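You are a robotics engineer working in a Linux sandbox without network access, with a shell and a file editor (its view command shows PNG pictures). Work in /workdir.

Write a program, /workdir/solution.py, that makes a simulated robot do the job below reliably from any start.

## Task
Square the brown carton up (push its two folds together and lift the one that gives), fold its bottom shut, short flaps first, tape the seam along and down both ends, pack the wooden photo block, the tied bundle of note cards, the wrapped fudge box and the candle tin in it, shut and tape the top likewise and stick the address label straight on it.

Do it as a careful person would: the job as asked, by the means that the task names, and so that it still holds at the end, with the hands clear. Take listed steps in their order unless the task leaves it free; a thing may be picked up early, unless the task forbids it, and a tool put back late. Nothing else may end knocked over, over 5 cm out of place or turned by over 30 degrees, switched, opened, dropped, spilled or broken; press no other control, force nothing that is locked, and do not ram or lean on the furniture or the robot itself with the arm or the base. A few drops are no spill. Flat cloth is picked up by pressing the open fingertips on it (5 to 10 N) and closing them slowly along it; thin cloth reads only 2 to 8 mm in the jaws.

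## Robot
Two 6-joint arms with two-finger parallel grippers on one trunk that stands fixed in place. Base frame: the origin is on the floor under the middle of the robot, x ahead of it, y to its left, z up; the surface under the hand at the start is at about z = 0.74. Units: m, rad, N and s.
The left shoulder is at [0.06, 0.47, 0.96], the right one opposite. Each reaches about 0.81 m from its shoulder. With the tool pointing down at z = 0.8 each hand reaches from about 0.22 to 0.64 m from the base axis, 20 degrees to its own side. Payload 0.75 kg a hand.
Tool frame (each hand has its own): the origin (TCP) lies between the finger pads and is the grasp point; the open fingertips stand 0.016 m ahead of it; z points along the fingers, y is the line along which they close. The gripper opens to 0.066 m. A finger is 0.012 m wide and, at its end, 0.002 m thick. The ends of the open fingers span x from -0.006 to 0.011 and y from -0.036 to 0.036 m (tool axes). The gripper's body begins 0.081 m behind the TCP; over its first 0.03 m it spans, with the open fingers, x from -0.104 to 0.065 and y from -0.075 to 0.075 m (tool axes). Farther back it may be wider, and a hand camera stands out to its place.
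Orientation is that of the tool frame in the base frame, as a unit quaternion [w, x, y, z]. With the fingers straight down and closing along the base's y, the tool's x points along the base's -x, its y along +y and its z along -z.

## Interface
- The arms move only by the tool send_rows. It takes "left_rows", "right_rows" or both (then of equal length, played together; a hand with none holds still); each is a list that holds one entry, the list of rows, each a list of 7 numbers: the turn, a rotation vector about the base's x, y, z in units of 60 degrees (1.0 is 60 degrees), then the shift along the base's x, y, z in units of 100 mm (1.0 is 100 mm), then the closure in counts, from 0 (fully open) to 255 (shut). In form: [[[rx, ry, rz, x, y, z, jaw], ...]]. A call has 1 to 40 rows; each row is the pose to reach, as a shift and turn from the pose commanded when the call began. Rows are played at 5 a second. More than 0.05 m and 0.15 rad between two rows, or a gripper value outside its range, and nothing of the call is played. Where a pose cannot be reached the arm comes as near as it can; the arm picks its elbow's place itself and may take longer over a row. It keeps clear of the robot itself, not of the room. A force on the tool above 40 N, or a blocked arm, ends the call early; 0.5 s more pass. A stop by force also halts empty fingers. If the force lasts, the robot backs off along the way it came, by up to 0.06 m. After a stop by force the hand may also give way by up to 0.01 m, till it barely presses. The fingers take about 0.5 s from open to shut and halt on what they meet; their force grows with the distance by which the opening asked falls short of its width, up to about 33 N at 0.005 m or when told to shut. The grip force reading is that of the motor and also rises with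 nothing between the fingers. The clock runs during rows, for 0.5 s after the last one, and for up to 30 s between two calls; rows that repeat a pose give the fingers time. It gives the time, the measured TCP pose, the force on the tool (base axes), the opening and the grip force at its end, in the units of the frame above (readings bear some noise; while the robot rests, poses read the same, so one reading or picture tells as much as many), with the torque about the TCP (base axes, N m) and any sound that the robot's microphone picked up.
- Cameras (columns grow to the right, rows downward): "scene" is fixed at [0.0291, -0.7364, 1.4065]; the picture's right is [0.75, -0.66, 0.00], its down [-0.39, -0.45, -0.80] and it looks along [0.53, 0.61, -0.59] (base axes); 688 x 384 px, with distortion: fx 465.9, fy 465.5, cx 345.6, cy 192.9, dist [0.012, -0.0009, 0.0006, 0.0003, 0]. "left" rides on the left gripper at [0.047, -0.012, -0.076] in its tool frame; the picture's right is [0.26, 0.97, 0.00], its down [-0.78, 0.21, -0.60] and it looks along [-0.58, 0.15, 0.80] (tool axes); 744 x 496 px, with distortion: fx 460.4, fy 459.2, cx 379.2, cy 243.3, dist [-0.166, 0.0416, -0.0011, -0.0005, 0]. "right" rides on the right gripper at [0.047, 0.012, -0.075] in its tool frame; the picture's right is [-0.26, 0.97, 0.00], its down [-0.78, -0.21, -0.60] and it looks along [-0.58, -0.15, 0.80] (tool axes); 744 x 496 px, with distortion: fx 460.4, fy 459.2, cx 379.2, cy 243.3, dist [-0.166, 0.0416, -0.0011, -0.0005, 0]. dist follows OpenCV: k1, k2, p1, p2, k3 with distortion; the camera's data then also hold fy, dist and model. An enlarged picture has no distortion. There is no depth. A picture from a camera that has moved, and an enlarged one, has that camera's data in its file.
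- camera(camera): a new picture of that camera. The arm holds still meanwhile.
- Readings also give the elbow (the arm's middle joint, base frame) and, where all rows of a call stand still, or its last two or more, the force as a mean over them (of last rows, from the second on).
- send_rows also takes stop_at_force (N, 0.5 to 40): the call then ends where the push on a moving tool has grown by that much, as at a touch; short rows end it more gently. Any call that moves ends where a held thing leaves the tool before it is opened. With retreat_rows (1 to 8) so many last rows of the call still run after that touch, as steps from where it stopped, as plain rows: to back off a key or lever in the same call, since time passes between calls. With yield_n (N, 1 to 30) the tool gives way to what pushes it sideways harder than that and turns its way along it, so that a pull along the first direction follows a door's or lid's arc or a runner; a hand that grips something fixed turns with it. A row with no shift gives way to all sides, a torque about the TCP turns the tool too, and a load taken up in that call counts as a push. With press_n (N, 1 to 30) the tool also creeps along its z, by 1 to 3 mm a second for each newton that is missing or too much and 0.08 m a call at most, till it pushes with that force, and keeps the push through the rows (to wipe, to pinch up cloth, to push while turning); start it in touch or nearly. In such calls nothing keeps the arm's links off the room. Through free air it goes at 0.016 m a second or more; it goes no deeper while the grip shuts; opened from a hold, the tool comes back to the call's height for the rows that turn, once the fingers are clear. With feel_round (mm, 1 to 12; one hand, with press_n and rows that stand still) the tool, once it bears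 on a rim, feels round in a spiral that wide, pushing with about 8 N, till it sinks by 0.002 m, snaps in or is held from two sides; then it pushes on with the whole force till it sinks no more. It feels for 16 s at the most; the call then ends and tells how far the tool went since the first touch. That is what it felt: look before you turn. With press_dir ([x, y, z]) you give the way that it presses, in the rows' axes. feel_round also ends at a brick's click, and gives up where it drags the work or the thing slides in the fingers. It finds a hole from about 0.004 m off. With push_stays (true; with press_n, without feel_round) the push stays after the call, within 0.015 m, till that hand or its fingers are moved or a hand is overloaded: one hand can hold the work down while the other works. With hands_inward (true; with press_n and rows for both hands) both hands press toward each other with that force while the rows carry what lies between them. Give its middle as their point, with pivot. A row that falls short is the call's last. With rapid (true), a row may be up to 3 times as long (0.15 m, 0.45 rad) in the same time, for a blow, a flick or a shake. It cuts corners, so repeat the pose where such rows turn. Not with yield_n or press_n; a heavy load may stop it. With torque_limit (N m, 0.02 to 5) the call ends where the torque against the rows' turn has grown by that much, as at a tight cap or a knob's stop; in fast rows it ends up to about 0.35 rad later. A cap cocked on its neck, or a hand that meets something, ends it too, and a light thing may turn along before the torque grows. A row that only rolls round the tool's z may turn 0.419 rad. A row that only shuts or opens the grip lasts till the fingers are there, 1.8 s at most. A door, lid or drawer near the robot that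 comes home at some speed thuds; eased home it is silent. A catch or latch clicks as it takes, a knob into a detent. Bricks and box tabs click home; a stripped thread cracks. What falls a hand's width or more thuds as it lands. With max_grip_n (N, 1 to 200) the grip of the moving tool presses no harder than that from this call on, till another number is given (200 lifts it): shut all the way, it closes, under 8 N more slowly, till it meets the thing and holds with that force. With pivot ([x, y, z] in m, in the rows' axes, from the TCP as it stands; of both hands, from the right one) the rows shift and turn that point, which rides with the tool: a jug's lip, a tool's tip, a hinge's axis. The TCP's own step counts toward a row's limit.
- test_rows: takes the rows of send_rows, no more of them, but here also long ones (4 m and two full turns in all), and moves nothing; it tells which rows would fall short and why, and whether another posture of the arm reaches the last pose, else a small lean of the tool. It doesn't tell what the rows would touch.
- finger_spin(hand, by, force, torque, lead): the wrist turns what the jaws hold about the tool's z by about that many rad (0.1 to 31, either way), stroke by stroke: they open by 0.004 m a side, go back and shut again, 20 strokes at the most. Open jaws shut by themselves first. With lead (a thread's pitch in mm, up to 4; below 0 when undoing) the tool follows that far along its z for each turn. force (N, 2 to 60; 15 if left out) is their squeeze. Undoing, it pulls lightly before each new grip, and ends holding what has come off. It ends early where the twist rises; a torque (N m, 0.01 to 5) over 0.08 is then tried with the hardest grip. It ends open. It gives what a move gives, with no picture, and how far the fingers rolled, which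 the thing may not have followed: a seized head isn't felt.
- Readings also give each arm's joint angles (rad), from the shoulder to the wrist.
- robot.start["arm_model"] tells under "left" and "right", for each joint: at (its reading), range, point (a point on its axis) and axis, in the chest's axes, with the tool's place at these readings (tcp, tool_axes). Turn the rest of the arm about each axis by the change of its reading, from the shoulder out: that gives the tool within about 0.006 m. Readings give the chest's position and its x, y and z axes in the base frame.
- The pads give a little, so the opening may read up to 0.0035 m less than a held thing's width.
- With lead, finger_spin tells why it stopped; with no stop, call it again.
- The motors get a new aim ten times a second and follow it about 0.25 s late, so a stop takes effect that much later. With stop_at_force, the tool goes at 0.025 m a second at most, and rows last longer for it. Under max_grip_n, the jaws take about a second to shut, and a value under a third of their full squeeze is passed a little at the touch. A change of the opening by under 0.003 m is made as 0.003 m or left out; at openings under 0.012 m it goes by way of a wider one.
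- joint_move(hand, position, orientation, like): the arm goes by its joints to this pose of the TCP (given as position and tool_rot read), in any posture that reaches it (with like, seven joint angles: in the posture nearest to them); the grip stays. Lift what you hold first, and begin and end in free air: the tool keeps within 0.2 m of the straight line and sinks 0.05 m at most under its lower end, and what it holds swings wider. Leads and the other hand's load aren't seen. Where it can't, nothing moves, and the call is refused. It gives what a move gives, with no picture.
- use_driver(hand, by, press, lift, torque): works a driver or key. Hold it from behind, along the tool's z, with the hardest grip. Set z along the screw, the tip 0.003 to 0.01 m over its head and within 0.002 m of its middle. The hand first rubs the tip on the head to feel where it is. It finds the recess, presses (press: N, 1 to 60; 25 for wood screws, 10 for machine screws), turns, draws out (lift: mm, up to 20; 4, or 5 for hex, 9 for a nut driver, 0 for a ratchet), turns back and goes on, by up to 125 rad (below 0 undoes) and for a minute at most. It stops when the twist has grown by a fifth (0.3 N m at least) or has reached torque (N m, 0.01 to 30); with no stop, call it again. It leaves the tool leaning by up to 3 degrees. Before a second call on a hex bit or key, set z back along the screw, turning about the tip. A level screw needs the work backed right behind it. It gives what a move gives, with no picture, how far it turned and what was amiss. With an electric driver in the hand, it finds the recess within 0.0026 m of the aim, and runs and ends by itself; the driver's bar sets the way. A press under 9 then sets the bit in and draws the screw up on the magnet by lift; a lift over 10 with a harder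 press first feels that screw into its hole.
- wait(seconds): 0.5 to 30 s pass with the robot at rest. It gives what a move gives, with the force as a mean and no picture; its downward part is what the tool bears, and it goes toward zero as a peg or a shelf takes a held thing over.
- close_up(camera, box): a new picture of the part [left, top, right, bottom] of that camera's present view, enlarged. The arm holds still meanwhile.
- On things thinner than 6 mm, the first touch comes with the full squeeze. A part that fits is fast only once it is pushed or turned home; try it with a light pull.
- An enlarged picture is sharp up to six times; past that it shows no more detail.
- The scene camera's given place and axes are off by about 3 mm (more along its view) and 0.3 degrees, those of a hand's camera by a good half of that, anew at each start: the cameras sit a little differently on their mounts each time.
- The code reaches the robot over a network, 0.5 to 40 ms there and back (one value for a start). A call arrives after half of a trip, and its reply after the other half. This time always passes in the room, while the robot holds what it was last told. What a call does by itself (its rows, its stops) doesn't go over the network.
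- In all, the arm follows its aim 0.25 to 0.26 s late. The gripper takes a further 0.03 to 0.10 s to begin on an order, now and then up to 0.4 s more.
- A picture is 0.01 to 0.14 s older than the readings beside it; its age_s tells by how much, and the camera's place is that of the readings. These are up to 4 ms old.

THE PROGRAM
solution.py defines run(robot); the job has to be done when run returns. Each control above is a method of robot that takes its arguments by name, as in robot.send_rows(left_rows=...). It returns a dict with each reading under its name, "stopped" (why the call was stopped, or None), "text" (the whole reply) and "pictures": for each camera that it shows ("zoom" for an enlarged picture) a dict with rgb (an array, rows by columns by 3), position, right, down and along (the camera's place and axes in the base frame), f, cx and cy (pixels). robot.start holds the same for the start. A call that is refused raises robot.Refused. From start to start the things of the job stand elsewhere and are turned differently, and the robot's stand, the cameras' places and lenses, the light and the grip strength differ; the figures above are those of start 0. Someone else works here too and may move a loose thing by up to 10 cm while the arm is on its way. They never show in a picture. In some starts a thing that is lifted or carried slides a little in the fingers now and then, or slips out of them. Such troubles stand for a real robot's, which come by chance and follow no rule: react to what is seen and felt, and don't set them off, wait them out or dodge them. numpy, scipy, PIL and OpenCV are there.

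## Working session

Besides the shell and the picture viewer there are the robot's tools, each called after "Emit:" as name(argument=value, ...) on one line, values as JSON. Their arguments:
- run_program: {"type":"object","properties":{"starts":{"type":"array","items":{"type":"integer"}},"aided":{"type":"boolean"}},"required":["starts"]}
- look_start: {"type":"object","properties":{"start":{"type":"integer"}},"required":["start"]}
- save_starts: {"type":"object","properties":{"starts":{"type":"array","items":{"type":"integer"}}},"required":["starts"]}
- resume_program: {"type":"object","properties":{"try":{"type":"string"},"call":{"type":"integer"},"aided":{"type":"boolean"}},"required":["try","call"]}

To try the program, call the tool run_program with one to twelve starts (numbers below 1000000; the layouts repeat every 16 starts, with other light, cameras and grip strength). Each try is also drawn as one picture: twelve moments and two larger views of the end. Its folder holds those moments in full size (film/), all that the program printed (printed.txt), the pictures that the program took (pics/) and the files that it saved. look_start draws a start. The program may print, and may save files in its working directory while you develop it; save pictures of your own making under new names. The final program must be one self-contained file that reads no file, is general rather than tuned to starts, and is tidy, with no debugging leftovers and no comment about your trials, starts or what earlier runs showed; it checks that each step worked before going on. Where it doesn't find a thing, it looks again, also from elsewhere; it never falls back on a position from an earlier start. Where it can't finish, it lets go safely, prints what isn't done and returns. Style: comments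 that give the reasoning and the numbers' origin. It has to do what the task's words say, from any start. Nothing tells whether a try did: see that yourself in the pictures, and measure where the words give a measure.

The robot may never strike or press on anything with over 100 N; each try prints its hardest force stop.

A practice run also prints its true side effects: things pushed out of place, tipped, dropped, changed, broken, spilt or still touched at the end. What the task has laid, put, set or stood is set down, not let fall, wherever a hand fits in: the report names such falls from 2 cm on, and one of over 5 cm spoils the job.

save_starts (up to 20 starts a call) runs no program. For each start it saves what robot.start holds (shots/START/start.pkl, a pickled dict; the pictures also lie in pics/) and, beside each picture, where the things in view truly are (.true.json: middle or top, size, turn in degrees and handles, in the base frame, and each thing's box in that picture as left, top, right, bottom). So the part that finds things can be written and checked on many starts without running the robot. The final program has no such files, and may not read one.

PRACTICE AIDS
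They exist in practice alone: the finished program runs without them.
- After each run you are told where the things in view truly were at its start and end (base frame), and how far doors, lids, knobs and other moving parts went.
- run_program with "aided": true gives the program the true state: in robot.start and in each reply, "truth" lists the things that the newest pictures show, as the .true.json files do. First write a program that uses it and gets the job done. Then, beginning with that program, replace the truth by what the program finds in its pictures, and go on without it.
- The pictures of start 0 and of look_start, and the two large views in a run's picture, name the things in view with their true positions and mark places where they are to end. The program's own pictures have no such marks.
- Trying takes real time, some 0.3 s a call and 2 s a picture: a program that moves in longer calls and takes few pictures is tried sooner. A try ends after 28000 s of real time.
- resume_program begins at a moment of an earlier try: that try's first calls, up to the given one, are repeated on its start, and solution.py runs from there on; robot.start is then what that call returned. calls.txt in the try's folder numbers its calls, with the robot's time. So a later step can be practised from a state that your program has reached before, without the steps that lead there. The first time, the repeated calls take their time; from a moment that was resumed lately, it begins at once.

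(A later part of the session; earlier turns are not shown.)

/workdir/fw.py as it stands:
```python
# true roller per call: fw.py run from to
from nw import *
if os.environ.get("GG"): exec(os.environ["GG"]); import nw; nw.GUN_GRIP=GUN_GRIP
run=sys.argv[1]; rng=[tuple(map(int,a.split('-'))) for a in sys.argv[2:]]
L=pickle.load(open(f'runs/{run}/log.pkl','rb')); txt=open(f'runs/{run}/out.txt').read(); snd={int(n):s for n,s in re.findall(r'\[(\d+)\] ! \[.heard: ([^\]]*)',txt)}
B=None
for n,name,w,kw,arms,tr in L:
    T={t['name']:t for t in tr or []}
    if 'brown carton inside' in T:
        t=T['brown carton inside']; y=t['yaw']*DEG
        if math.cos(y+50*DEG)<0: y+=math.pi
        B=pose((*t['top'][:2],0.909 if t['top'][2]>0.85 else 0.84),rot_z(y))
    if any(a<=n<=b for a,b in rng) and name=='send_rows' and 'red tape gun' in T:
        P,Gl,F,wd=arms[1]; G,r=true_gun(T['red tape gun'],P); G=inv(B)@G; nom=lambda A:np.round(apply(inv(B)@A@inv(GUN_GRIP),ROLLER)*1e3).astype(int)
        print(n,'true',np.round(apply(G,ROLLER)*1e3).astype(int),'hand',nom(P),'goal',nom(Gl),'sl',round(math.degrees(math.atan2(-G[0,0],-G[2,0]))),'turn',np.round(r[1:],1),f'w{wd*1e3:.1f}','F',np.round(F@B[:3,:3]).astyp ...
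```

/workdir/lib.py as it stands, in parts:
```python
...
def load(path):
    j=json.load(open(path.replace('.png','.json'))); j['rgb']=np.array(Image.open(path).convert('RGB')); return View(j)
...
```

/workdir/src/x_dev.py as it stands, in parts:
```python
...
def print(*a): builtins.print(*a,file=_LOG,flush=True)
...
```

View /workdir/runs/103_start96/film.png

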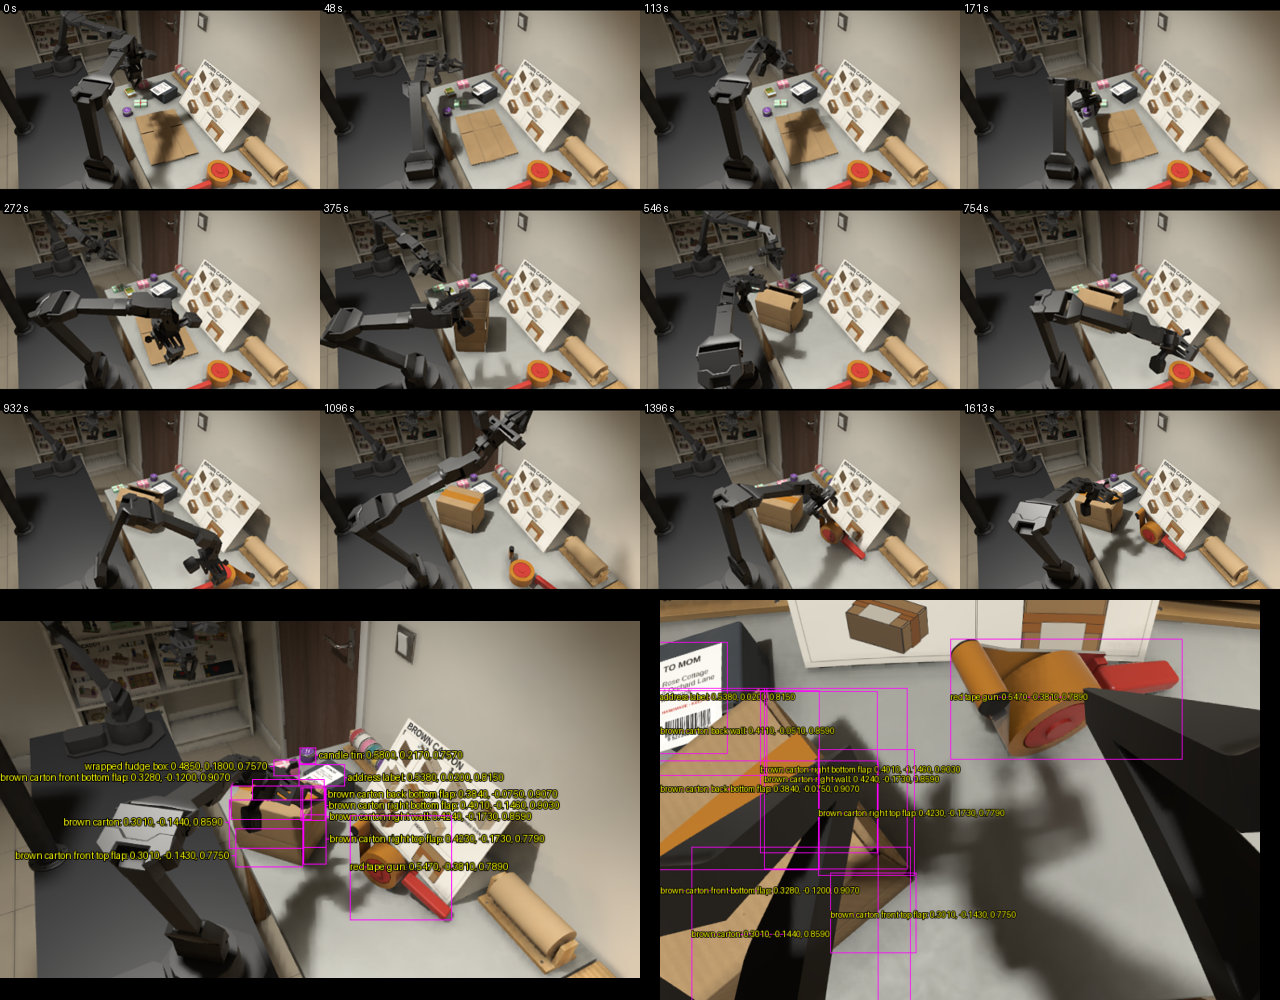

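```bash
cd /workdir; export OMP_NUM_THREADS=1; grep -vE "saw (photo|fudge|candle|note)|NOT (candle|tape gun)" runs/103_start96/out.txt | cut -c1-200 | sed -n '/tape_seam/,$p' | head -70; python fw.py 103_start96 236-260 290-310 336-388 428-434
```

```text
[468] FAILED Failed("the tape gun can't be found") ['tape_seam:2502', 'attempt:1522', 'tape_once:2489', 'fetch_gun:2362', 'seek:1437']
236 true [200  21 -53] hand [200   1 -42] goal [201   2 -40] sl 0 turn [6.9 0.2] w21.8 F [-2 -3 -4] box [355 -98] 
237 true [199  20 -52] hand [200   2 -42] goal [201   2 -40] sl 1 turn [ 6.4 -0.2] w21.8 F [-1 -3 -4] box [355 -98] 
239 true [199  20 -52] hand [200   2 -42] goal [201   2 -40] sl 1 turn [ 6.4 -0.1] w21.8 F [-1 -2 -5] box [355 -98] 
241 true [188  20  15] hand [190   2  26] goal [191   2  30] sl 1 turn [ 6.6 -0.3] w21.8 F [ 1  0 -8] box [355 -98] 
242 true [191  21  15] hand [190   2  26] goal [191   2  30] sl 0 turn [6.7 0.5] w21.8 F [ 1  0 -7] box [355 -98] 
244 true [191  21  16] hand [190   2  27] goal [191   2  30] sl 0 turn [6.5 0.4] w21.8 F [ 1  0 -7] box [355 -98] 
246 true [202   1 -46] hand [203 -18 -35] goal [204 -17 -33] sl 1 turn [ 6.5 -0.2] w21.8 F [ 0  0 -1] box [355 -98] 
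247 true [204   0 -49] hand [203 -18 -37] goal [204 -17 -33] sl 0 turn [6.2 0.3] w21.8 F [ 0  0 -2] box [355 -98] 
248 true [204   0 -49] hand [203 -19 -38] goal [204 -17 -33] sl 0 turn [6.2 0.4] w21.8 F [ 0  0 -2] box [355 -98] 
249 true [202  -2 -48] hand [202 -19 -38] goal [204 -17 -33] sl 1 turn [5.8 0.1] w21.8 F [ 0 -1 -2] box [355 -98] 
250 true [142   0 -58] hand [149 -18 -50] goal [149 -17 -47] sl 44 turn [6.4 0.6] w21.8 F [-3 -3 -2] box [355 -98] 
251 true [120  -1 -77] hand [115 -18 -47] goal [125 -17 -48] sl 41 turn [5.9 7.9] w23.2 F [ 6  1 -1] box [355 -98] 
252 true [119  -1 -80] hand [106 -19 -35] goal [117 -17 -33] sl 41 turn [ 6.  13.1] w24.9 F [ 1 -3 -2] box [355 -98] 
253 true [119  -1 -48] hand [106 -19   0] goal [117 -17   3] sl 42 turn [ 5.9 14.1] w25.2 F [ 3  0 -8] box [355 -98] 
254 true [119  -2 -26] hand [106 -19  22] goal [117 -17  25] sl 43 turn [ 5.8 13.9] w25.2 F [ 2  0 -9] box [355 -98] 
255 true [149  -1 -16] hand [155 -18   0] goal [157 -17   3] sl 24 turn [6.1 0.7] w21.8 F [ 1  0 -7] box [355 -98] 
256 true [207   0 -52] hand [203 -17 -36] goal [204 -17 -33] sl -1 turn [6.2 1.1] w21.8 F [ 3  4 -5] box [355 -98] 
257 true [205  -1 -53] hand [203 -18 -36] goal [204 -17 -33] sl 0 turn [5.8 0.7] w21.8 F [ 4  4 -5] box [355 -98] 
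258 true [205  -1 -53] hand [202 -18 -37] goal [203 -18 -36] sl 0 turn [5.8 0.7] w21.8 F [ 2  3 -6] box [355 -98] 
259 true [200  16 -52] hand [197   0 -36] goal [201   2 -33] sl 0 turn [5.7 0.8] w21.8 F [-2 -5 -4] box [355 -98] 
260 true [ 326 -221 -157] hand [ 318 -212 -134] goal [ 317 -212 -134] sl 17 turn [6.  0.7] w21.8 F [-2 -4 -1] box [355 -98] 
290 true [201   3 -49] hand [201   3 -42] goal [201   2 -40] sl 1 turn [ 0.8 -0.1] w21.8 F [-1 -2 -2] box [355 -98] 
292 true [189   3  19] hand [190   2  26] goal [192   2  30] sl 1 turn [ 1.  -0.2] w21.8 F [ 0 -1 -8] box [ 356 -100] 
293 true [191   2  20] hand [190   2  27] goal [192   2  30] sl 0 turn [0.6 0.3] w21.8 F [ 1  1 -8] box [ 356 -100] 
295 true [191   2  21] hand [190   2  28] goal [192   2  30] sl 0 turn [0.5 0.3] w21.8 F [ 0  1 -7] box [ 356 -100] 
297 true [205   1 -47] hand [203   1 -39] goal [203   3 -36] sl 0 turn [0.4 0.5] w21.8 F [ 0  0 -2] box [ 356 -100] 
298 true [203   1 -48] hand [203   0 -41] goal [203   3 -36] sl 0 turn [0.9 0.2] w21.8 F [-1  1 -2] box [ 356 -100] 
299 true [203   1 -48] hand [203   0 -41] goal [203   3 -36] sl 0 turn [0.9 0.2] w21.8 F [ 0  0 -2] box [ 356 -100] 
300 true [203   1 -48] hand [203   0 -41] goal [203   3 -36] sl 0 turn [0.9 0.2] w21.8 F [-1  0 -2] box [ 356 -100] 
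301 true [203   1 -49] hand [203   0 -42] goal [203   3 -36] sl 0 turn [0.9 0.1] w21.8 F [-1  0 -2] box [ 356 -100] 
302 true [140   2 -56] hand [146   1 -51] goal [146   2 -49] sl 45 turn [ 0.8 -0. ] w21.8 F [-3 -3 -2] box [ 356 -100] 
303 true [118   1 -71] hand [114   1 -49] goal [121   2 -49] sl 43 turn [0.8 6. ] w23.0 F [ 5  0 -2] box [ 356 -100] 
304 true [118   2 -73] hand [107   1 -38] goal [115   2 -36] sl 44 turn [ 0.8 10.6] w24.4 F [ 1 -3 -2] box [ 356 -100] 
305 true [118   2 -45] hand [107   1  -5] goal [116   2  -1] sl 44 turn [ 0.9 12. ] w24.6 F [  3   1 -10] box [ 356 -100] 
306 true [118   2 -20] hand [107   1  19] goal [116   2  23] sl 45 turn [ 0.9 11.7] w24.6 F [ 2  1 -9] box [ 356 -100] 
307 true [151   3 -17] hand [153   0  -4] goal [155   2   1] sl 24 turn [1.5 1.1] w21.8 F [ 1  1 -7] box [ 356 -100] 
308 true [204   4 -52] hand [202   2 -40] goal [203   3 -36] sl 0 turn [1.2 0.9] w21.8 F [ 3  4 -6] box [ 356 -100] 
309 true [203   5 -52] hand [202   1 -40] goal [203   3 -36] sl 0 turn [1.7 0.4] w21.8 F [ 3  5 -6] box [ 356 -100] 
310 true [204   6 -53] hand [201   1 -40] goal [202   1 -40] sl 0 turn [2.1 0.7] w21.8 F [ 3  4 -6] box [ 356 -100] 
336 true [ 595 -132 -131] hand [ 588 -134 -136] goal [ 586 -132 -136] sl -92 turn [-0.9 -1.2] w23.0 F [ 5  2 -3] box [ 356 -100] 
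337 true [ 313 -213 -155] hand [ 316 -213 -149] goal [ 317 -214 -149] sl 24 turn [-0.2 -0.5] w21.8 F [ 1  3 -4] box [ 356 -100] 
338 true [200   7 -50] hand [200   0 -43] goal [202   2 -40] sl 0 turn [2.6 0.2] w21.6 F [-3 -4 -3] box [ 356 -100] 
339 true [201   8 -49] hand [201   1 -42] goal [202   2 -40] sl 0 turn [ 2.4 -0. ] w21.8 F [-2 -2 -2] box [ 356 -100] 
340 true [203  10 -48] hand [201   2 -41] goal [202   2 -40] sl 0 turn [2.8 0.6] w21.8 F [-2 -3 -3] box [ 356 -100] 
342 true [202   9 -48] hand [201   2 -42] goal [202   2 -40] sl 0 turn [2.4 0.1] w21.8 F [-2 -1 -2] box [ 356 -100] 
344 true [191   8  19] hand [190   2  26] goal [192   2  30] sl 0 turn [2.3 0.1] w21.8 F [ 0  1 -8] box [ 357 -101] 
345 true [190   8  20] hand [190   2  27] goal [192   2  30] sl 0 turn [2.3 0. ] w21.8 F [ 1  1 -8] box [ 357 -101] 
347 true [190   8  21] hand [190   2  28] goal [192   2  30] sl 0 turn [ 2.3 -0.2] w21.8 F [ 1  2 -8] box [ 357 -101] 
349 true [204   2 -46] hand [204  -6 -39] goal [205  -4 -37] sl 0 turn [2.6 0.2] w21.8 F [ 1  0 -1] box [ 357 -101] 
350 true [203  -1 -48] hand [203  -7 -42] goal [205  -4 -37] sl 1 turn [2.2 0. ] w21.8 F [ 0  0 -2] box [ 357 -101] 
351 true [203  -1 -49] hand [203  -7 -42] goal [205  -4 -37] sl 1 turn [ 2.2 -0.1] w21.8 F [ 0  0 -2] box [ 357 -101] 
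352 true [203  -1 -49] hand [203  -7 -42] goal [205  -4 -37] sl 1 turn [ 2.2 -0.1] w21.8 F [ 0  0 -1] box [ 357 -101] 
353 true [204   0 -49] hand [204  -7 -42] goal [205  -4 -37] sl 0 turn [2.7 0.3] w21.8 F [ 0  0 -1] box [ 357 -101] 
354 true [141   1 -59] hand [146  -6 -53] goal [146  -4 -50] sl 44 turn [2.4 0.5] w21.8 F [-3 -3 -1] box [ 357 -101] 
355 true [119   2 -73] hand [115  -6 -51] goal [122  -4 -51] sl 43 turn [2.8 5.9] w23.0 F [ 5  1 -1] box [ 357 -101] 
356 true [119   3 -75] hand [108  -5 -39] goal [116  -4 -38] sl 44 turn [ 2.7 10.9] w24.1 F [ 1 -3 -2] box [ 357 -101] 
357 true [118   2 -48] hand [107  -6  -9] goal [116  -4  -5] sl 45 turn [ 2.6 11.8] w24.4 F [  4   0 -10] box [ 357 -101] rip'
358 true [119   4 -23] hand [107  -6  15] goal [116  -4  20] sl 45 turn [ 3.1 11.7] w24.4 F [ 4  0 -9] box [ 357 -101] 
359 true [119   2  14] hand [122  -6  26] goal [123  -4  30] sl 29 turn [2.9 1.2] w21.8 F [ 0  0 -7] box [ 357 -101] 
360 true [91  4 10] hand [92 -5 22] goal [93 -4 26] sl 19 turn [2.9 1.2] w21.8 F [ 2  5 -6] box [ 357 -101] 
361 true [90  1  6] hand [96 -2 16] goal [93 -4 13] sl 20 turn [ 1.  -0.7] w21.8 F [3 1 7] box [ 357 -101] snap, rip'
362 true [92  1  6] hand [97 -3 15] goal [93 -4 15] sl 20 turn [ 1.7 -0.4] w21.8 F [1 2 2] box [ 357 -101] 
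363 true [59 -3  7] hand [67 -4 15] goal [64 -5 16] sl 11 turn [ 0.8 -1.7] w21.8 F [3 4 1] box [ 357 -101] rip'
364 true [32  5  7] hand [38  7 17] goal [35  4 16] sl 4 turn [-0.4 -1.4] w21.8 F [ 2 -4  3] box [ 357 -101] 
365 true [34  4  6] hand [38  8 17] goal [35  4 16] sl 4 turn [-0.8 -0.9] w21.8 F [ 2 -4  3] box [ 357 -101] 
366 true [32  5  7] hand [37  8 17] goal [35  4 16] sl 4 turn [-0.3 -1.3] w21.8 F [ 1 -3  3] box [ 357 -101] 
367 true [32  5  7] hand [37  8 17] goal [35  4 16] sl 4 turn [-0.4 -1.3] w21.8 F [ 2 -2  2] box [ 357 -101] 
368 true [30  5  7] hand [36  8 16] goal [35  4 16] sl 4 turn [-0.3 -1.4] w21.8 F [ 0 -3  3] box [ 357 -101] 
369 true [0 4 8] hand [-3  7 18] goal [-6  4 17] sl -12 turn [-0.6  0.3] w21.8 F [ 3 -3  3] box [ 357 -101] 
370 true [-35   2  10] hand [-44   6  17] goal [-47   4  19] sl -32 turn [-1.1  1.4] w21.8 F [ 3 -3  2] box [ 357 -101] 
371 true [-76  -2  12] hand [-93   2  10] goal [-93   4  18] sl -57 turn [-1.2  3.6] w22.1 F [ 5 -3  0] box [ 357 -101] 
372 true [-113   -1    9] hand [-124    2   15] goal [-123    3   17] sl -60 turn [-0.6  0.4] w21.8 F [ 4 -3 -2] box [ 357 -101] 
373 true [-113    0  -25] hand [-124    3  -20] goal [-123    3  -17] sl -62 turn [-0.8  0.3] w21.8 F [ 0  0 -2] box [ 357 -101] 
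374 true [-104    3  -35] hand [-104    6  -15] goal [-115    4  -17] sl -60 turn [-0.7 -5.3] w22.7 F [-4  0 -2] box [ 357 -101] 
375 true [-104    3  -42] hand [-97   6 -11] goal [-106    4  -10] sl -57 turn [-0.5 -9.2] w24.1 F [-9  3 -6] box [ 357 -101] snap, rip'
376 true [-103    3  -43] hand [-96   6 -13] goal [-106    4  -13] sl -57 turn [-0.6 -8.8] w24.1 F [-4  0 -2] box [ 357 -101] 
377 true [-103    4  -59] hand [-94   6 -28] goal [-106    4  -28] sl -53 turn [-0.3 -9.2] w24.1 F [-8  3 -6] box [ 357 -101] 
378 true [-104    5  -61] hand [-88   7 -32] goal [-105    4  -29] sl -42 turn [-0.1 -9.8] w24.1 F [-6  4 -8] box [ 357 -101] 
379 true [-106    7  -61] hand [-86   6 -32] goal [-105    4  -29] sl -38 turn [  0.6 -10.4] w24.4 F [-7  4 -7] box [ 357 -101] snap'
380 true [-164    1  -73] hand [-139    2  -47] goal [-137    3  -46] sl -27 turn [  0.3 -10.5] w24.4 F [ 4 -4 -2] box [ 357 -101] 
381 true [-171    6   23] hand [-156    4   38] goal [-156    3   43] sl -10 turn [ 0.9 -5.3] w23.0 F [-1  1 -8] box [ 357 -101] 
382 true [-172    5   24] hand [-157    4   39] goal [-156    3   43] sl -10 turn [ 0.4 -5.3] w23.0 F [-1  1 -7] box [ 357 -101] 
383 true [-173    6   25] hand [-157    5   41] goal [-156    3   43] sl -9 turn [ 0.7 -5.9] w23.0 F [-1  1 -6] box [ 357 -101] 
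384 true [-173    6   26] hand [-157    5   41] goal [-156    3   43] sl -9 turn [ 0.7 -5.6] w23.0 F [-2  0 -7] box [ 357 -101] 
385 true [-49   8  73] hand [-46   3  88] goal [-45   4  93] sl 1 turn [ 1.6 -1. ] w21.8 F [-3  6 -3] box [ 357 -101] 
386 true [199   6 -55] hand [200   0 -41] goal [200   2 -37] sl 1 turn [ 2.  -0.3] w21.8 F [ 0  1 -2] box [ 357 -101] 
387 true [ 332 -124 -188] hand [ 313 -210 -137] goal [ 311 -211 -139] sl 74 turn [-49.9   9.9] w0.0 F [0 1 0] box [ 357 -101] 
428 true [ 587 -166 -131] hand [ 586 -173  -67] goal [ 587 -173  -66] sl -92 turn [-1.5  0.8] w66.1 F [0 1 2] box [ 359 -103] 
429 true [ 587 -166 -131] hand [ 586 -175 -137] goal [ 587 -173 -136] sl -92 turn [-1.5  0.9] w66.1 F [2 1 0] box [ 359 -103] 
430 true [ 588 -166 -131] hand [ 586 -175 -137] goal [ 587 -173 -136] sl -92 turn [-1.6  1.6] w23.0 F [0 1 6] box [ 359 -103] 
431 true [ 570 -152 -131] hand [ 566 -157 -136] goal [ 565 -154 -136] sl -92 turn [-1.2  0.2] w22.7 F [ 5  3 -3] box [ 359 -103] 
432 true [ 300 -224 -155] hand [ 305 -224 -148] goal [ 306 -226 -149] sl 24 turn [-0.4 -0. ] w21.8 F [ 2  2 -4] box [ 359 -103] 
433 true [ 190  -17 -168] hand [201   0 -35] goal [200  -1 -40] sl 53 turn [ 14.5 -52. ] w0.0 F [0 1 1] box [ 359 -103] 
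```

```bash
cd /workdir; cat src/d_arm.py
```

```text
# A soft joint comes to rest short of its aim: by its friction (rad, against the way it last moved) and by its
# share of the weight (rad per N m). Both are this arm type's figures, from commanded against read angles.
FRICTION_LAG = vec(4.3, 11.0, 9.3, 3.5, 2.7, 5.5) * 1e-3
WEIGHT_LAG = vec(0.0, 2.0, 2.1, 12.0, 7.7, 0.0) * 1e-3
SOFTNESS = vec(13.5, 4.0, 4.5, 13.0, 6.0, 50.0) * 1e-3  # rad per N m that a joint gives under a push


def at_tip(p, R):
    """The tool pose that puts the fingertips at p."""
    return pose(p - R[:, 2] * TIP, R)


def tip_of(T):
    return T[:3, 3] + T[:3, 2] * TIP


def hand_at(p, toward_x, toward_y, closing):
    """The fingertips at p, pointing down, with the hand leaning toward x and y by these angles (degrees)."""
    return at_tip(vec(*p), aim(-vec(math.tan(toward_x * DEG), math.tan(toward_y * DEG), 1), closing))


def joint_gap(a, b):
    """The length of a move by the joints; the first three carry the hand farther."""
    return np.abs((b - a) * vec(1.6, 1.6, 1.6, 1, 1, 1)).max(-1)


def joint_line(a, b, step=0.12):
    """Joint angles from a (left out) to b, by default in steps that fit a row each."""
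    return np.linspace(a, b, max(1, math.ceil(joint_gap(a, b) / step)) + 1)[1:]


def quaternion(R):
    x, y, z, w = Rotation.from_matrix(R).as_quat()
    return [float(w), float(x), float(y), float(z)]


class Arm:
    """One arm. `read` and `cmd` are in the motors' terms; `pose` and `goal` are true poses in the room."""

    def __init__(self, side, start):
        self.side = side
        self.motors, self.chain = (Chain(start["arm_model"][side], np.array(start["chest position"]), side)
                                   for _ in range(2))  # as the readings have it, and as it truly stands
        self.offset = np.zeros(6)  # true minus read joint angles, found by calibration
        self.way = np.zeros(6)  # -1..1: the way each joint last moved
        self.trim = np.zeros(6)  # what settling has added to the command
        self.carry()
        self.relax()
        self.jaw = OPEN
        self.astray = True  # the robot's commanded pose is known only roughly; at the start the arm has sagged from it
        self.take(start)
        self.mount = inv(self.read) @ View(start["pictures"][side]).T
        self.rest()

    def take(self, reply):
        s = self.side
        w, x, y, z = reply[s + "_tool_rot"]
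        self.read = pose(reply[s + "_position"], Rotation.from_quat([x, y, z, w]).as_matrix())
        joints = np.delete(np.array(reply[s + "_joint angles"]), 2) * self.chain.sign
        self.flip = joints[4] < 0
        q = self.motors.ik(self.read, self.flip)
        self.q_read = joints if q is None or np.abs(q - joints).max() > 0.02 else q
        self.force = np.array(reply[s + "_contact_force"])
        self.torque = np.array(reply[s + "_ft_torque"])
        self.width = reply[s + "_gripper_width"]

    @property
    def q(self):
        return self.q_read + self.offset

    @property
    def pose(self):
        return self.chain.fk(self.q)

    @property
    def tip(self):
        return tip_of(self.pose)

    @property
    def lag(self):
        """How far the tool is from where it was sent."""
        return self.pose[:3, 3] - self.goal[:3, 3]

    def rest(self):
        """The commanded pose is the measured one, as after a stop."""
        self.cmd, self.goal, self.q_goal = self.read.copy(), self.pose, self.q
        self.way, self.trim = np.zeros(6), np.zeros(6)

    def ease(self, T, flip=False):
        """How far the joints stay from their limits at this pose (rad); below 0 it is out of reach."""
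        q = self.chain.ik(T, flip)
        return -1.0 if q is None else min(self.chain.margin(q - self.offset), abs(q[4]) - 0.15)

    def skin(self, q, width):
        """Points on the hand, on what it holds and round the forearm, which is about 0.07 m thick."""
        elbow, wrist, T, axes = self.chain.links(q)
        forearm = np.linspace(wrist, elbow, 7)[:, None] + 0.038 * np.array([-Z, axes[1], -axes[1]])
        return np.r_[apply(T, np.r_[HAND_SKIN, finger_skin(width), self.held]), forearm.reshape(-1, 3)]

    @property
    def solids(self):
        elbow, wrist, T, _ = self.chain.links(self.q)
        back, half, thick = np.transpose(FINGER)
        fingers = [block(-np.interp(b, back, half), np.interp(b, back, half),
                         *sorted(side * (self.width / 2 + vec(0, np.interp(b, back, thick)))), TIP - b, TIP - b + 0.023)
                   for b in (0.023, 0.046, 0.069, 0.092) for side in (-1, 1)]
        return put(HAND + fingers, T) + [rod(wrist, elbow, 0.04), rod(elbow, self.chain.shoulder, 0.045)]

    def carry(self, thing=None, grasp=np.eye(4), load=0.0):
        """Note what the hand holds, the tool's pose in that thing's axes, and its mass."""
        self.thing, self.grasp, self.load = thing, grasp, load
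        parts = put(thing.parts, inv(grasp)) if thing else []
        self.held = np.concatenate([part.skin(0.03) for part in parts] or [np.zeros((0, 3))])
        self.load_at = self.held.mean(0) if thing else np.zeros(3)

    @property
    def cargo(self):
        return put(self.thing.parts, self.pose @ inv(self.grasp)) if self.thing else []

    def relax(self):
        self.push, self.push_at = np.zeros(3), vec(0, 0, TIP)  # the force that the tool is to exert, and where

    def command(self, T):
        """The motor angles to ask for so that the tool comes to rest at the true pose T."""
        q = self.chain.ik(T, self.flip)
        if q is None or self.chain.margin(q - self.offset) < -0.1:
            raise Failed(f"the {self.side} arm can't reach {np.round(T[:3, 3], 3)}")
        self.way = np.clip(self.way + (q - self.q_goal) / 0.003, -1, 1)
        self.trim *= np.exp(-np.abs(q - self.q_goal) / 0.1)
        self.goal, self.q_goal = T, q
        sag = WEIGHT_LAG * self.chain.weight_torques(q, self.load, self.load_at)
        give = SOFTNESS * self.chain.push_torques(q, self.push, self.push_at)
        q = q - self.offset - sag + give + FRICTION_LAG * self.way + self.trim
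        return np.clip(q, self.chain.low + 0.01, self.chain.high - 0.01)


class Rig:
    """The robot: both arms, moved by true poses, and the cameras."""

    def __init__(self, robot):
        self.robot = robot
        self.left, self.right = self.arms = [Arm(side, robot.start) for side in SIDES]
        self.heard = ""  # the sounds of the last call

    def call(self, name, **args):
        try:
            reply = getattr(self.robot, name)(**args)
        except self.robot.Refused as why:
            raise Failed(f"the robot refuses a call ({why})") from why
        self.heard = "".join(row for row in reply["text"].split("\n") if row.startswith("heard"))
        if "left_position" in reply:
            for arm in self.arms:
                arm.take(reply)
        return reply

    def play(self, paths, jaws=None, pushes=None, **options):
        """Move arms along lists of true poses, together; `jaws` gives new openings, `pushes` a push for each pose."""
        count = max(len(p) for p in paths.values())
        jaws = {arm: (jaws or {}).get(arm, arm.jaw) for arm in paths}
        steps = []
        last = {arm: arm.cmd for arm in paths}
        for i in range(count):
            for arm in pushes or ():
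                arm.push = pushes[arm][i]
            to = {arm: arm.motors.fk(arm.command(p[min(i, len(p) - 1)])) for arm, p in paths.items()}
            # A row may be 0.05 m and 0.15 rad long.
            n = max(len(line(last[arm], to[arm], 0.048, 0.145)) for arm in paths)
            steps += [{arm: blend(last[arm], to[arm], (k + 1) / n) for arm in paths} for k in range(n)]
            last = to
        for i in range(0, len(steps), 40):
            args = {}
            for arm in paths:
                rows = [np.r_[rotvec(s[arm][:3, :3] @ arm.cmd[:3, :3].T) / (60 * DEG),
                              (s[arm][:3, 3] - arm.cmd[:3, 3]) * 10, round(255 * (1 - jaws[arm] / OPEN))].tolist()
                        for s in steps[i:i + 40]]
                args[arm.side + "_rows"] = [rows]
            reply = self.call("send_rows", **args, **options)
            for arm in paths:
                arm.cmd, arm.jaw = steps[i:i + 40][-1][arm], jaws[arm]
            self.check(reply)

    def check(self, reply):
        if reply["stopped"] or "out of reach" in reply["text"]:
            for arm in self.arms:
                arm.rest()
                arm.astray = True
            raise Failed(f"a move ended early: {reply['stopped'] or 'out of reach'}")

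    def go(self, arm, *poses, step=0.025, turn=0.1, jaw=None, **options):
        """Straight lines through the poses."""
        path = []
        for T in poses:
            path += line(path[-1] if path else arm.goal, T, step, turn)
        self.play({arm: path}, None if jaw is None else {arm: jaw}, **options)

    def both(self, left, right, step=0.025, turn=0.1, jaws=None, **options):
        goals = dict(zip(self.arms, (left, right)))
        n = max(len(line(arm.goal, T, step, turn)) for arm, T in goals.items())
        self.play({arm: [blend(arm.goal, T, (i + 1) / n) for i in range(n)] for arm, T in goals.items()},
                  jaws, **options)

    def shift(self, arm, d, **options):
        self.go(arm, shifted(arm.goal, d), **options)

    def grip(self, arm, jaw, **options):
        self.play({arm: [arm.goal]}, {arm: jaw}, **options)

    def swing(self, arm, T):
        """Through free air by the joints, which keeps off the wrist's singular line."""
        q = arm.chain.ik(T, arm.flip)
        if q is None:
            raise Failed(f"the {arm.side} arm can't reach {np.round(T[:3, 3], 3)}")
        self.play({arm: [arm.chain.fk(p) for p in joint_line(arm.q_goal, q)]})

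    def jump(self, arm, q):
        """A short joint_move. It can bend the wrist the other way, and it sets the commanded pose anew."""
        before, arm.flip = arm.flip, q[4] < 0
        try:
            asked = arm.command(arm.chain.fk(q))
        finally:
            arm.flip = before
        T, like = arm.motors.fk(asked), np.insert(asked * arm.chain.sign, 2, 0).tolist()
        reply = self.call("joint_move", hand=arm.side, position=T[:3, 3].tolist(), orientation=quaternion(T[:3, :3]),
                          like=like)
        arm.cmd, arm.astray = T, False
        self.check(reply)

    def regain(self):
        """Make sure that the commanded poses are known. Where that is refused, the measured pose is near enough."""
        for arm in self.arms:
            if arm.astray:
                try:
                    self.jump(arm, arm.q - vec(0, 0.05, 0, 0, 0, 0))
                except Failed:
                    arm.rest()

    def settle(self, *arms, within=0.0015, tries=2):
        """In free air: trim the command until the readings say that the tool is at its goal."""
        for _ in range(tries):
            off = [arm for arm in arms if np.linalg.norm(arm.lag) > within]
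            if not off:
                return
            for arm in off:
                miss = np.clip(arm.q_goal - arm.q, -0.04, 0.04)
                # A joint that must turn back has to cross its friction band first.
                back = (miss * arm.way < 0) & (np.abs(miss) > 0.002)
                arm.trim += np.where(miss * arm.way < 0, 0, 0.8 * miss)
                arm.way = np.where(back, 0.8 * np.sign(miss), arm.way)
            self.play({arm: [arm.goal] for arm in off})

    def look(self, source):
        """A picture from an arm's camera or, with None, from the scene camera; a hand's has its true pose."""
        name = source.side if source else "scene"
        return self.placed(View(self.call("camera", camera=name)["pictures"][name]), source)

    def zoom(self, source, box):
        reply = self.call("close_up", camera=source.side if source else "scene", box=[int(b) for b in box])
        return self.placed(View(reply["pictures"]["zoom"]), source)

    def placed(self, view, source):
        view.arm = source
        if source:
            view.q_read, view.width = source.q_read.copy(), source.width
            view.T = source.pose @ source.mount
        return view
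```

```bash
cd /workdir; export OMP_NUM_THREADS=1; grep -vE "saw (photo|fudge|candle|note)|NOT (candle|tape gun)" runs/103_start92/out.txt | cut -c1-200 | tail -22; python - <<'E'
import pickle,numpy as np
L=pickle.load(open('runs/103_start92/log.pkl','rb'))
for n,name,w,kw,arms,tr in L:
    T={t['name']:t for t in tr or []}
    if n>=815:
        t=T.get('address label')
        print(n,name,w[:40],'L',np.round(arms[0][0][:3,3]*1e3).astype(int),round(arms[0][3]*1e3,1),np.round(arms[0][2]).astype(int),'R',np.round(arms[1][0][:3,3]*1e3).astype(int),{k:t[k] for k in t if k in('centre','top','yaw','tilt')} if t else '')
E
```

```text
== mark 13 call 712 t 1730
[716]   saw tape gun [ 0.653 -0.639  4.249] sup 0.91 col 2.53 err [4.2 1.6] 0.2 @confirm<take_gun<tape_once
[723]   right holds tape gun w=0.023
[731]   saw box [ 0.357 -0.105] [-49.  92.  86.  92.  47.  46.] sup 0.92 err [3.9 1.5] 0.6 | bb=90 bt=47 fb=90 ft=45 lb=90 lt=88 lw=88 rb=90 rt=89 @find<see_box<lay_tape
[737]   gun roller off [ 0.7 -5.6 -2.5] w=0.0218
[742] ! ['heard: rip'] @ roll_tape<lay_tape
[744] ! ['heard: rip, snap, rip'] @ roll_tape<lay_tape
[764] ! ['heard: rip, snap, rip'] @ roll_tape<lay_tape
[766] ! ['heard: snap'] @ roll_tape<lay_tape
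[786]   saw box [ 0.36  -0.109] [-48.  92.  90.  90.  90.  90.] sup 0.84 err [ 7.5 -2.7] 1.9 | bb=90 bt=90 fb=90 ft=90 lb=90 lt=90 lw=88 rb=90 rt=90 @find<see_box<check_tape
[792] spy  [  0.353  -0.106 -50.   ] bb=90 bt=90 fb=90 ft=90 lb=90 lt=90 lw=88 rb=90 rt=90
   tape_seam done, cpu 23
== mark 14 call 792 t 1961
[797]   saw box [ 0.36 -0.11] [-48.  92.  90.  90.  90.  90.] sup 0.87 err [ 7.3 -3.7] 2.0 | bb=90 bt=90 fb=90 ft=90 lb=90 lt=90 lw=88 rb=90 rt=90 @find<see_box<see_label
[797]   NOT stuck label [  0.356  -0.083 -47.93 ] sup 0.39 col 0.08 @find<see_label<label_once
[797]   NOT stuck label [  0.369  -0.119 -49.602] sup 0.04 col 0.02 @find<see_label<label_once
[797]   NOT stuck label [  0.31   -0.122 -49.618] sup 0.05 col 0.10 @find<see_label<label_once
[811]   saw box [ 0.331 -0.221] [-50.  92.  90.  90.  90.  90.] sup 0.75 err [5.  0.5] -0.4 | bb=90 bt=90 fb=90 ft=90 lb=90 lt=90 lw=88 rb=90 rt=90 @find<see_box<slide_box
[816]   saw address label [ 0.595  0.042 25.033] sup 0.62 col 1.09 err [3.  6.5] 2.0 @confirm<take_label<label_once
[869]   saw box [ 0.329 -0.223] [-50.  92.  90.  90.  90.  90.] sup 0.78 err [ 3.4 -1.8] 0.3 | bb=90 bt=90 fb=90 ft=90 lb=90 lt=90 lw=88 rb=90 rt=90 @find<see_box<see_label
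[869]   saw stuck label [  0.32   -0.224 -61.714] sup 0.95 col 0.98 @find<see_label<label_once
[869] FAILED Failed('the label is 12 degrees askew') ['stick_label:2733']
815 send_rows view<take_label<label_once L [488  94 905] 66.0 [ 1 -1  2] R [ 272 -581 1062] {'centre': [0.592, 0.036, 0.815], 'yaw': -67.0, 'tilt': 0}
816 camera view<take_label<label_once L [488  94 905] 66.0 [ 1 -1  2] R [ 272 -581 1062] {'centre': [0.592, 0.036, 0.815], 'yaw': -67.0, 'tilt': 0}
817 send_rows take_label<label_once<stick_label L [ 515  452 1258] 66.0 [ 1  0 -2] R [ 272 -582 1062] {'centre': [0.592, 0.036, 0.815], 'yaw': -67.0, 'tilt': 0}
818 send_rows take_label<label_once<stick_label L [ 486  470 1325] 66.0 [ 1  0 -2] R [ 272 -582 1062] {'centre': [0.592, 0.036, 0.815], 'yaw': -67.0, 'tilt': 0}
819 joint_move jump<take_label<label_once L [ 448  471 1458] 66.0 [ 0 -1 -1] R [ 272 -582 1062] {'centre': [0.592, 0.036, 0.815], 'yaw': -67.0, 'tilt': 0}
820 send_rows take_label<label_once<stick_label L [471  47 837] 66.0 [-2  3  2] R [ 272 -582 1062] {'centre': [0.592, 0.036, 0.815], 'yaw': -67.0, 'tilt': 0}
821 send_rows take_label<label_once<stick_label L [488  31 826] 66.0 [-2  5  2] R [ 272 -582 1062] {'centre': [0.592, 0.036, 0.815], 'yaw': -67.0, 'tilt': 0}
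822 send_rows take_label<label_once<stick_label L [488  30 826] 21.9 [-2  4  4] R [ 272 -582 1062] {'centre': [0.592, 0.036, 0.815], 'yaw': -67.0, 'tilt': 0}
823 send_rows settle<take_label<label_once L [488  32 822] 21.9 [0 1 1] R [ 272 -582 1062] {'centre': [0.592, 0.036, 0.815], 'yaw': -67.0, 'tilt': 0}
824 send_rows settle<take_label<label_once L [488  33 821] 21.9 [-2  4  3] R [ 272 -582 1062] {'centre': [0.592, 0.036, 0.815], 'yaw': -67.0, 'tilt': 0}
825 send_rows take_label<label_once<stick_label L [541  27 820] 21.9 [-3  6  2] R [ 272 -582 1062] {'centre': [0.592, 0.036, 0.815], 'yaw': -67.0, 'tilt': 0}
826 send_rows settle<take_label<label_once L [543  25 818] 21.9 [-3  5  3] R [ 272 -582 1062] {'centre': [0.592, 0.036, 0.815], 'yaw': -67.0, 'tilt': 0}
827 send_rows settle<take_label<label_once L [546  27 815] 21.9 [ 3 -5 -3] R [ 272 -582 1062] {'centre': [0.592, 0.036, 0.815], 'yaw': -67.0, 'tilt': 0}
828 send_rows take_label<label_once<stick_label L [546  28 818] 4.3 [ 0 -2  0] R [ 272 -582 1062] {'centre': [0.592, 0.036, 0.818], 'yaw': -67.0, 'tilt': 0}
829 send_rows take_label<label_once<stick_label L [453 -15 862] 0.2 [ 3 -6 -4] R [ 272 -582 1062] {'centre': [0.5, -0.011, 0.84], 'yaw': -76.0, 'tilt': 27}
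830 send_rows take_label<label_once<stick_label L [453 -16 935] 0.2 [ 0 -1 -3] R [ 272 -582 1062] {'centre': [0.499, -0.012, 0.913], 'yaw': -76.0, 'tilt': 27}
831 send_rows lay_label<label_once<stick_label L [ 312 -187  952] 0.2 [ 0 -1 -4] R [ 272 -582 1062] {'centre': [0.327, -0.232, 0.927], 'yaw': -151.0, 'tilt': 32}
832 send_rows lay_label<label_once<stick_label L [ 312 -185  907] 0.2 [ 0 -1  2] R [ 272 -582 1062] {'centre': [0.327, -0.231, 0.882], 'yaw': -151.0, 'tilt': 30}
833 send_rows lay_label<label_once<stick_label L [ 304 -175  856] 0.2 [0 2 2] R [ 272 -582 1062] {'centre': [0.32, -0.226, 0.85], 'yaw': -152.0, 'tilt': 7}
834 send_rows lay_label<label_once<stick_label L [ 303 -175  853] 0.2 [-1  2  2] R [ 360 -254  925] {'centre': [0.319, -0.226, 0.849], 'yaw': -152.0, 'tilt': 6}
835 send_rows lay_label<label_once<stick_label L [ 303 -175  853] 0.2 [-1  3  3] R [ 361 -252  925] {'centre': [0.319, -0.226, 0.849], 'yaw': -152.0, 'tilt': 6}
836 send_rows dab<lay_label<label_once L [ 303 -175  853] 0.2 [-1  3  3] R [ 358 -255  870] {'centre': [0.319, -0.226, 0.849], 'yaw': -152.0, 'tilt': 6}
837 send_rows dab<lay_label<label_once L [ 303 -175  853] 0.2 [1 0 1] R [ 355 -256  858] {'centre': [0.318, -0.227, 0.849], 'yaw': -152.0, 'tilt': 6}
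838 send_rows dab<lay_label<label_once L [ 303 -175  853] 0.2 [-2  2  4] R [ 359 -254  870] {'centre': [0.318, -0.227, 0.849], 'yaw': -152.0, 'tilt': 6}
839 send_rows dab<lay_label<label_once L [ 303 -175  853] 0.2 [-1  3  2] R [ 335 -229  871] {'centre': [0.318, -0.227, 0.849], 'yaw': -152.0, 'tilt': 6}
840 send_rows dab<lay_label<label_once L [ 303 -175  853] 0.2 [0 1 3] R [ 335 -230  858] {'centre': [0.319, -0.227, 0.849], 'yaw': -152.0, 'tilt': 6}
841 send_rows lay_label<label_once<stick_label L [ 303 -175  854] 8.2 [0 0 3] R [ 335 -229  858] {'centre': [0.318, -0.226, 0.846], 'yaw': -152.0, 'tilt': 0}
842 send_rows lay_label<label_once<stick_label L [ 299 -165  854] 8.3 [ 3 -8 -2] R [ 335 -229  858] {'centre': [0.318, -0.226, 0.846], 'yaw': -152.0, 'tilt': 0}
843 send_rows lay_label<label_once<stick_label L [ 295 -130  853] 8.3 [ 3 -6 -4] R [ 335 -229  858] {'centre': [0.318, -0.226, 0.846], 'yaw': -152.0, 'tilt': 0}
844 send_rows lay_label<label_once<stick_label L [286 -86 853] 8.3 [ 2 -4 -3] R [ 335 -229  858] {'centre': [0.318, -0.226, 0.846], 'yaw': -152.0, 'tilt': 0}
845 send_rows park<lay_label<label_once L [ 451  468 1458] 8.3 [ 0  0 -2] R [ 335 -229  858] {'centre': [0.318, -0.226, 0.845], 'yaw': -152.0, 'tilt': 0}
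846 joint_move jump<park<lay_label L [ 485  470 1331] 8.3 [3 1 1] R [ 335 -229  858] {'centre': [0.318, -0.226, 0.845], 'yaw': -152.0, 'tilt': 0}
847 send_rows park<lay_label<label_once L [ 270  380 1059] 8.3 [ 4 -1  1] R [ 335 -229  858] {'centre': [0.318, -0.226, 0.845], 'yaw': -152.0, 'tilt': 0}
848 send_rows park<lay_label<label_once L [ 268  380 1058] 65.6 [ 4 -1  1] R [ 335 -229  858] {'centre': [0.318, -0.226, 0.845], 'yaw': -152.0, 'tilt': 0}
849 send_rows lay_label<label_once<stick_label L [ 268  380 1058] 65.6 [ 3 -1  2] R [ 336 -228  896] {'centre': [0.318, -0.225, 0.84], 'yaw': -152.0, 'tilt': 0}
850 send_rows label_once<stick_label<steps L [ 268  380 1058] 65.6 [3 0 2] R [ 336 -228  896] {'centre': [0.318, -0.225, 0.84], 'yaw': -152.0, 'tilt': 0}
851 send_rows dab<label_once<stick_label L [ 268  380 1058] 65.6 [ 3 -1  2] R [ 336 -228  870] {'centre': [0.318, -0.225, 0.84], 'yaw': -152.0, 'tilt': 0}
852 send_rows dab<label_once<stick_label L [ 268  380 1058] 65.6 [ 3 -1  1] R [ 334 -229  858] {'centre': [0.318, -0.225, 0.84], 'yaw': -152.0, 'tilt': 0}
853 send_rows dab<label_once<stick_label L [ 268  380 1057] 65.6 [3 0 2] R [ 336 -227  871] {'centre': [0.318, -0.225, 0.84], 'yaw': -152.0, 'tilt': 0}
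854 send_rows dab<label_once<stick_label L [ 268  380 1057] 65.6 [ 3 -1  3] R [ 322 -207  873] {'centre': [0.318, -0.225, 0.84], 'yaw': -152.0, 'tilt': 0}
855 send_rows dab<label_once<stick_label L [ 268  380 1057] 65.6 [ 3 -2  1] R [ 317 -210  858] {'centre': [0.318, -0.225, 0.84], 'yaw': -152.0, 'tilt': 0}
856 send_rows dab<label_once<stick_label L [ 268  380 1058] 65.6 [3 0 2] R [ 319 -208  872] {'centre': [0.318, -0.225, 0.84], 'yaw': -152.0, 'tilt': 0}
857 send_rows dab<label_once<stick_label L [ 268  380 1058] 65.6 [ 2 -1  2] R [ 302 -187  872] {'centre': [0.318, -0.225, 0.84], 'yaw': -152.0, 'tilt': 0}
858 send_rows dab<label_once<stick_label L [ 268  380 1058] 65.6 [2 0 1] R [ 299 -190  858] {'centre': [0.318, -0.225, 0.84], 'yaw': -152.0, 'tilt': 0}
859 send_rows dab<label_once<stick_label L [ 268  380 1057] 65.6 [3 0 0] R [ 301 -187  871] {'centre': [0.318, -0.225, 0.84], 'yaw': -152.0, 'tilt': 0}
860 send_rows dab<label_once<stick_label L [ 268  380 1057] 65.6 [ 2 -1  1] R [ 362 -261  869] {'centre': [0.318, -0.225, 0.84], 'yaw': -152.0, 'tilt': 0}
861 send_rows dab<label_once<stick_label L [ 268  380 1057] 65.6 [2 0 0] R [ 361 -262  858] {'centre': [0.318, -0.225, 0.84], 'yaw': -152.0, 'tilt': 0}
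862 send_rows dab<label_once<stick_label L [ 268  380 1057] 65.6 [2 0 1] R [ 364 -260  871] {'centre': [0.318, -0.225, 0.84], 'yaw': -152.0, 'tilt': 0}
863 send_rows label_once<stick_label<steps L [ 267  380 1057] 65.6 [ 1 -1  1] R [ 365 -260  927] {'centre': [0.318, -0.225, 0.84], 'yaw': -152.0, 'tilt': 0}
864 send_rows view<see_box<see_label L [ 267  380 1057] 65.6 [2 0 0] R [ 231 -329 1057] {'centre': [0.318, -0.225, 0.84], 'yaw': -152.0, 'tilt': 0}
865 send_rows view<see_box<see_label L [ 267  380 1057] 65.6 [ 1 -1  0] R [ 220 -328 1064] {'centre': [0.318, -0.225, 0.84], 'yaw': -152.0, 'tilt': 0}
866 send_rows view<see_box<see_label L [ 267  380 1057] 65.6 [ 1 -1  0] R [ 220 -328 1064] {'centre': [0.318, -0.225, 0.84], 'yaw': -152.0, 'tilt': 0}
867 camera view<see_box<see_label L [ 267  380 1057] 65.6 [ 1 -1  0] R [ 220 -328 1064] {'centre': [0.318, -0.225, 0.84], 'yaw': -152.0, 'tilt': 0}
868 send_rows view<see_box<see_label L [ 246  -95 1059] 65.6 [-1  6  1] R [ 220 -328 1064] {'centre': [0.318, -0.225, 0.84], 'yaw': -152.0, 'tilt': 0}
869 camera view<see_box<see_label L [ 246  -95 1059] 65.6 [-1  6  1] R [ 220 -328 1064] {'centre': [0.318, -0.225, 0.84], 'yaw': -152.0, 'tilt': 0}
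```

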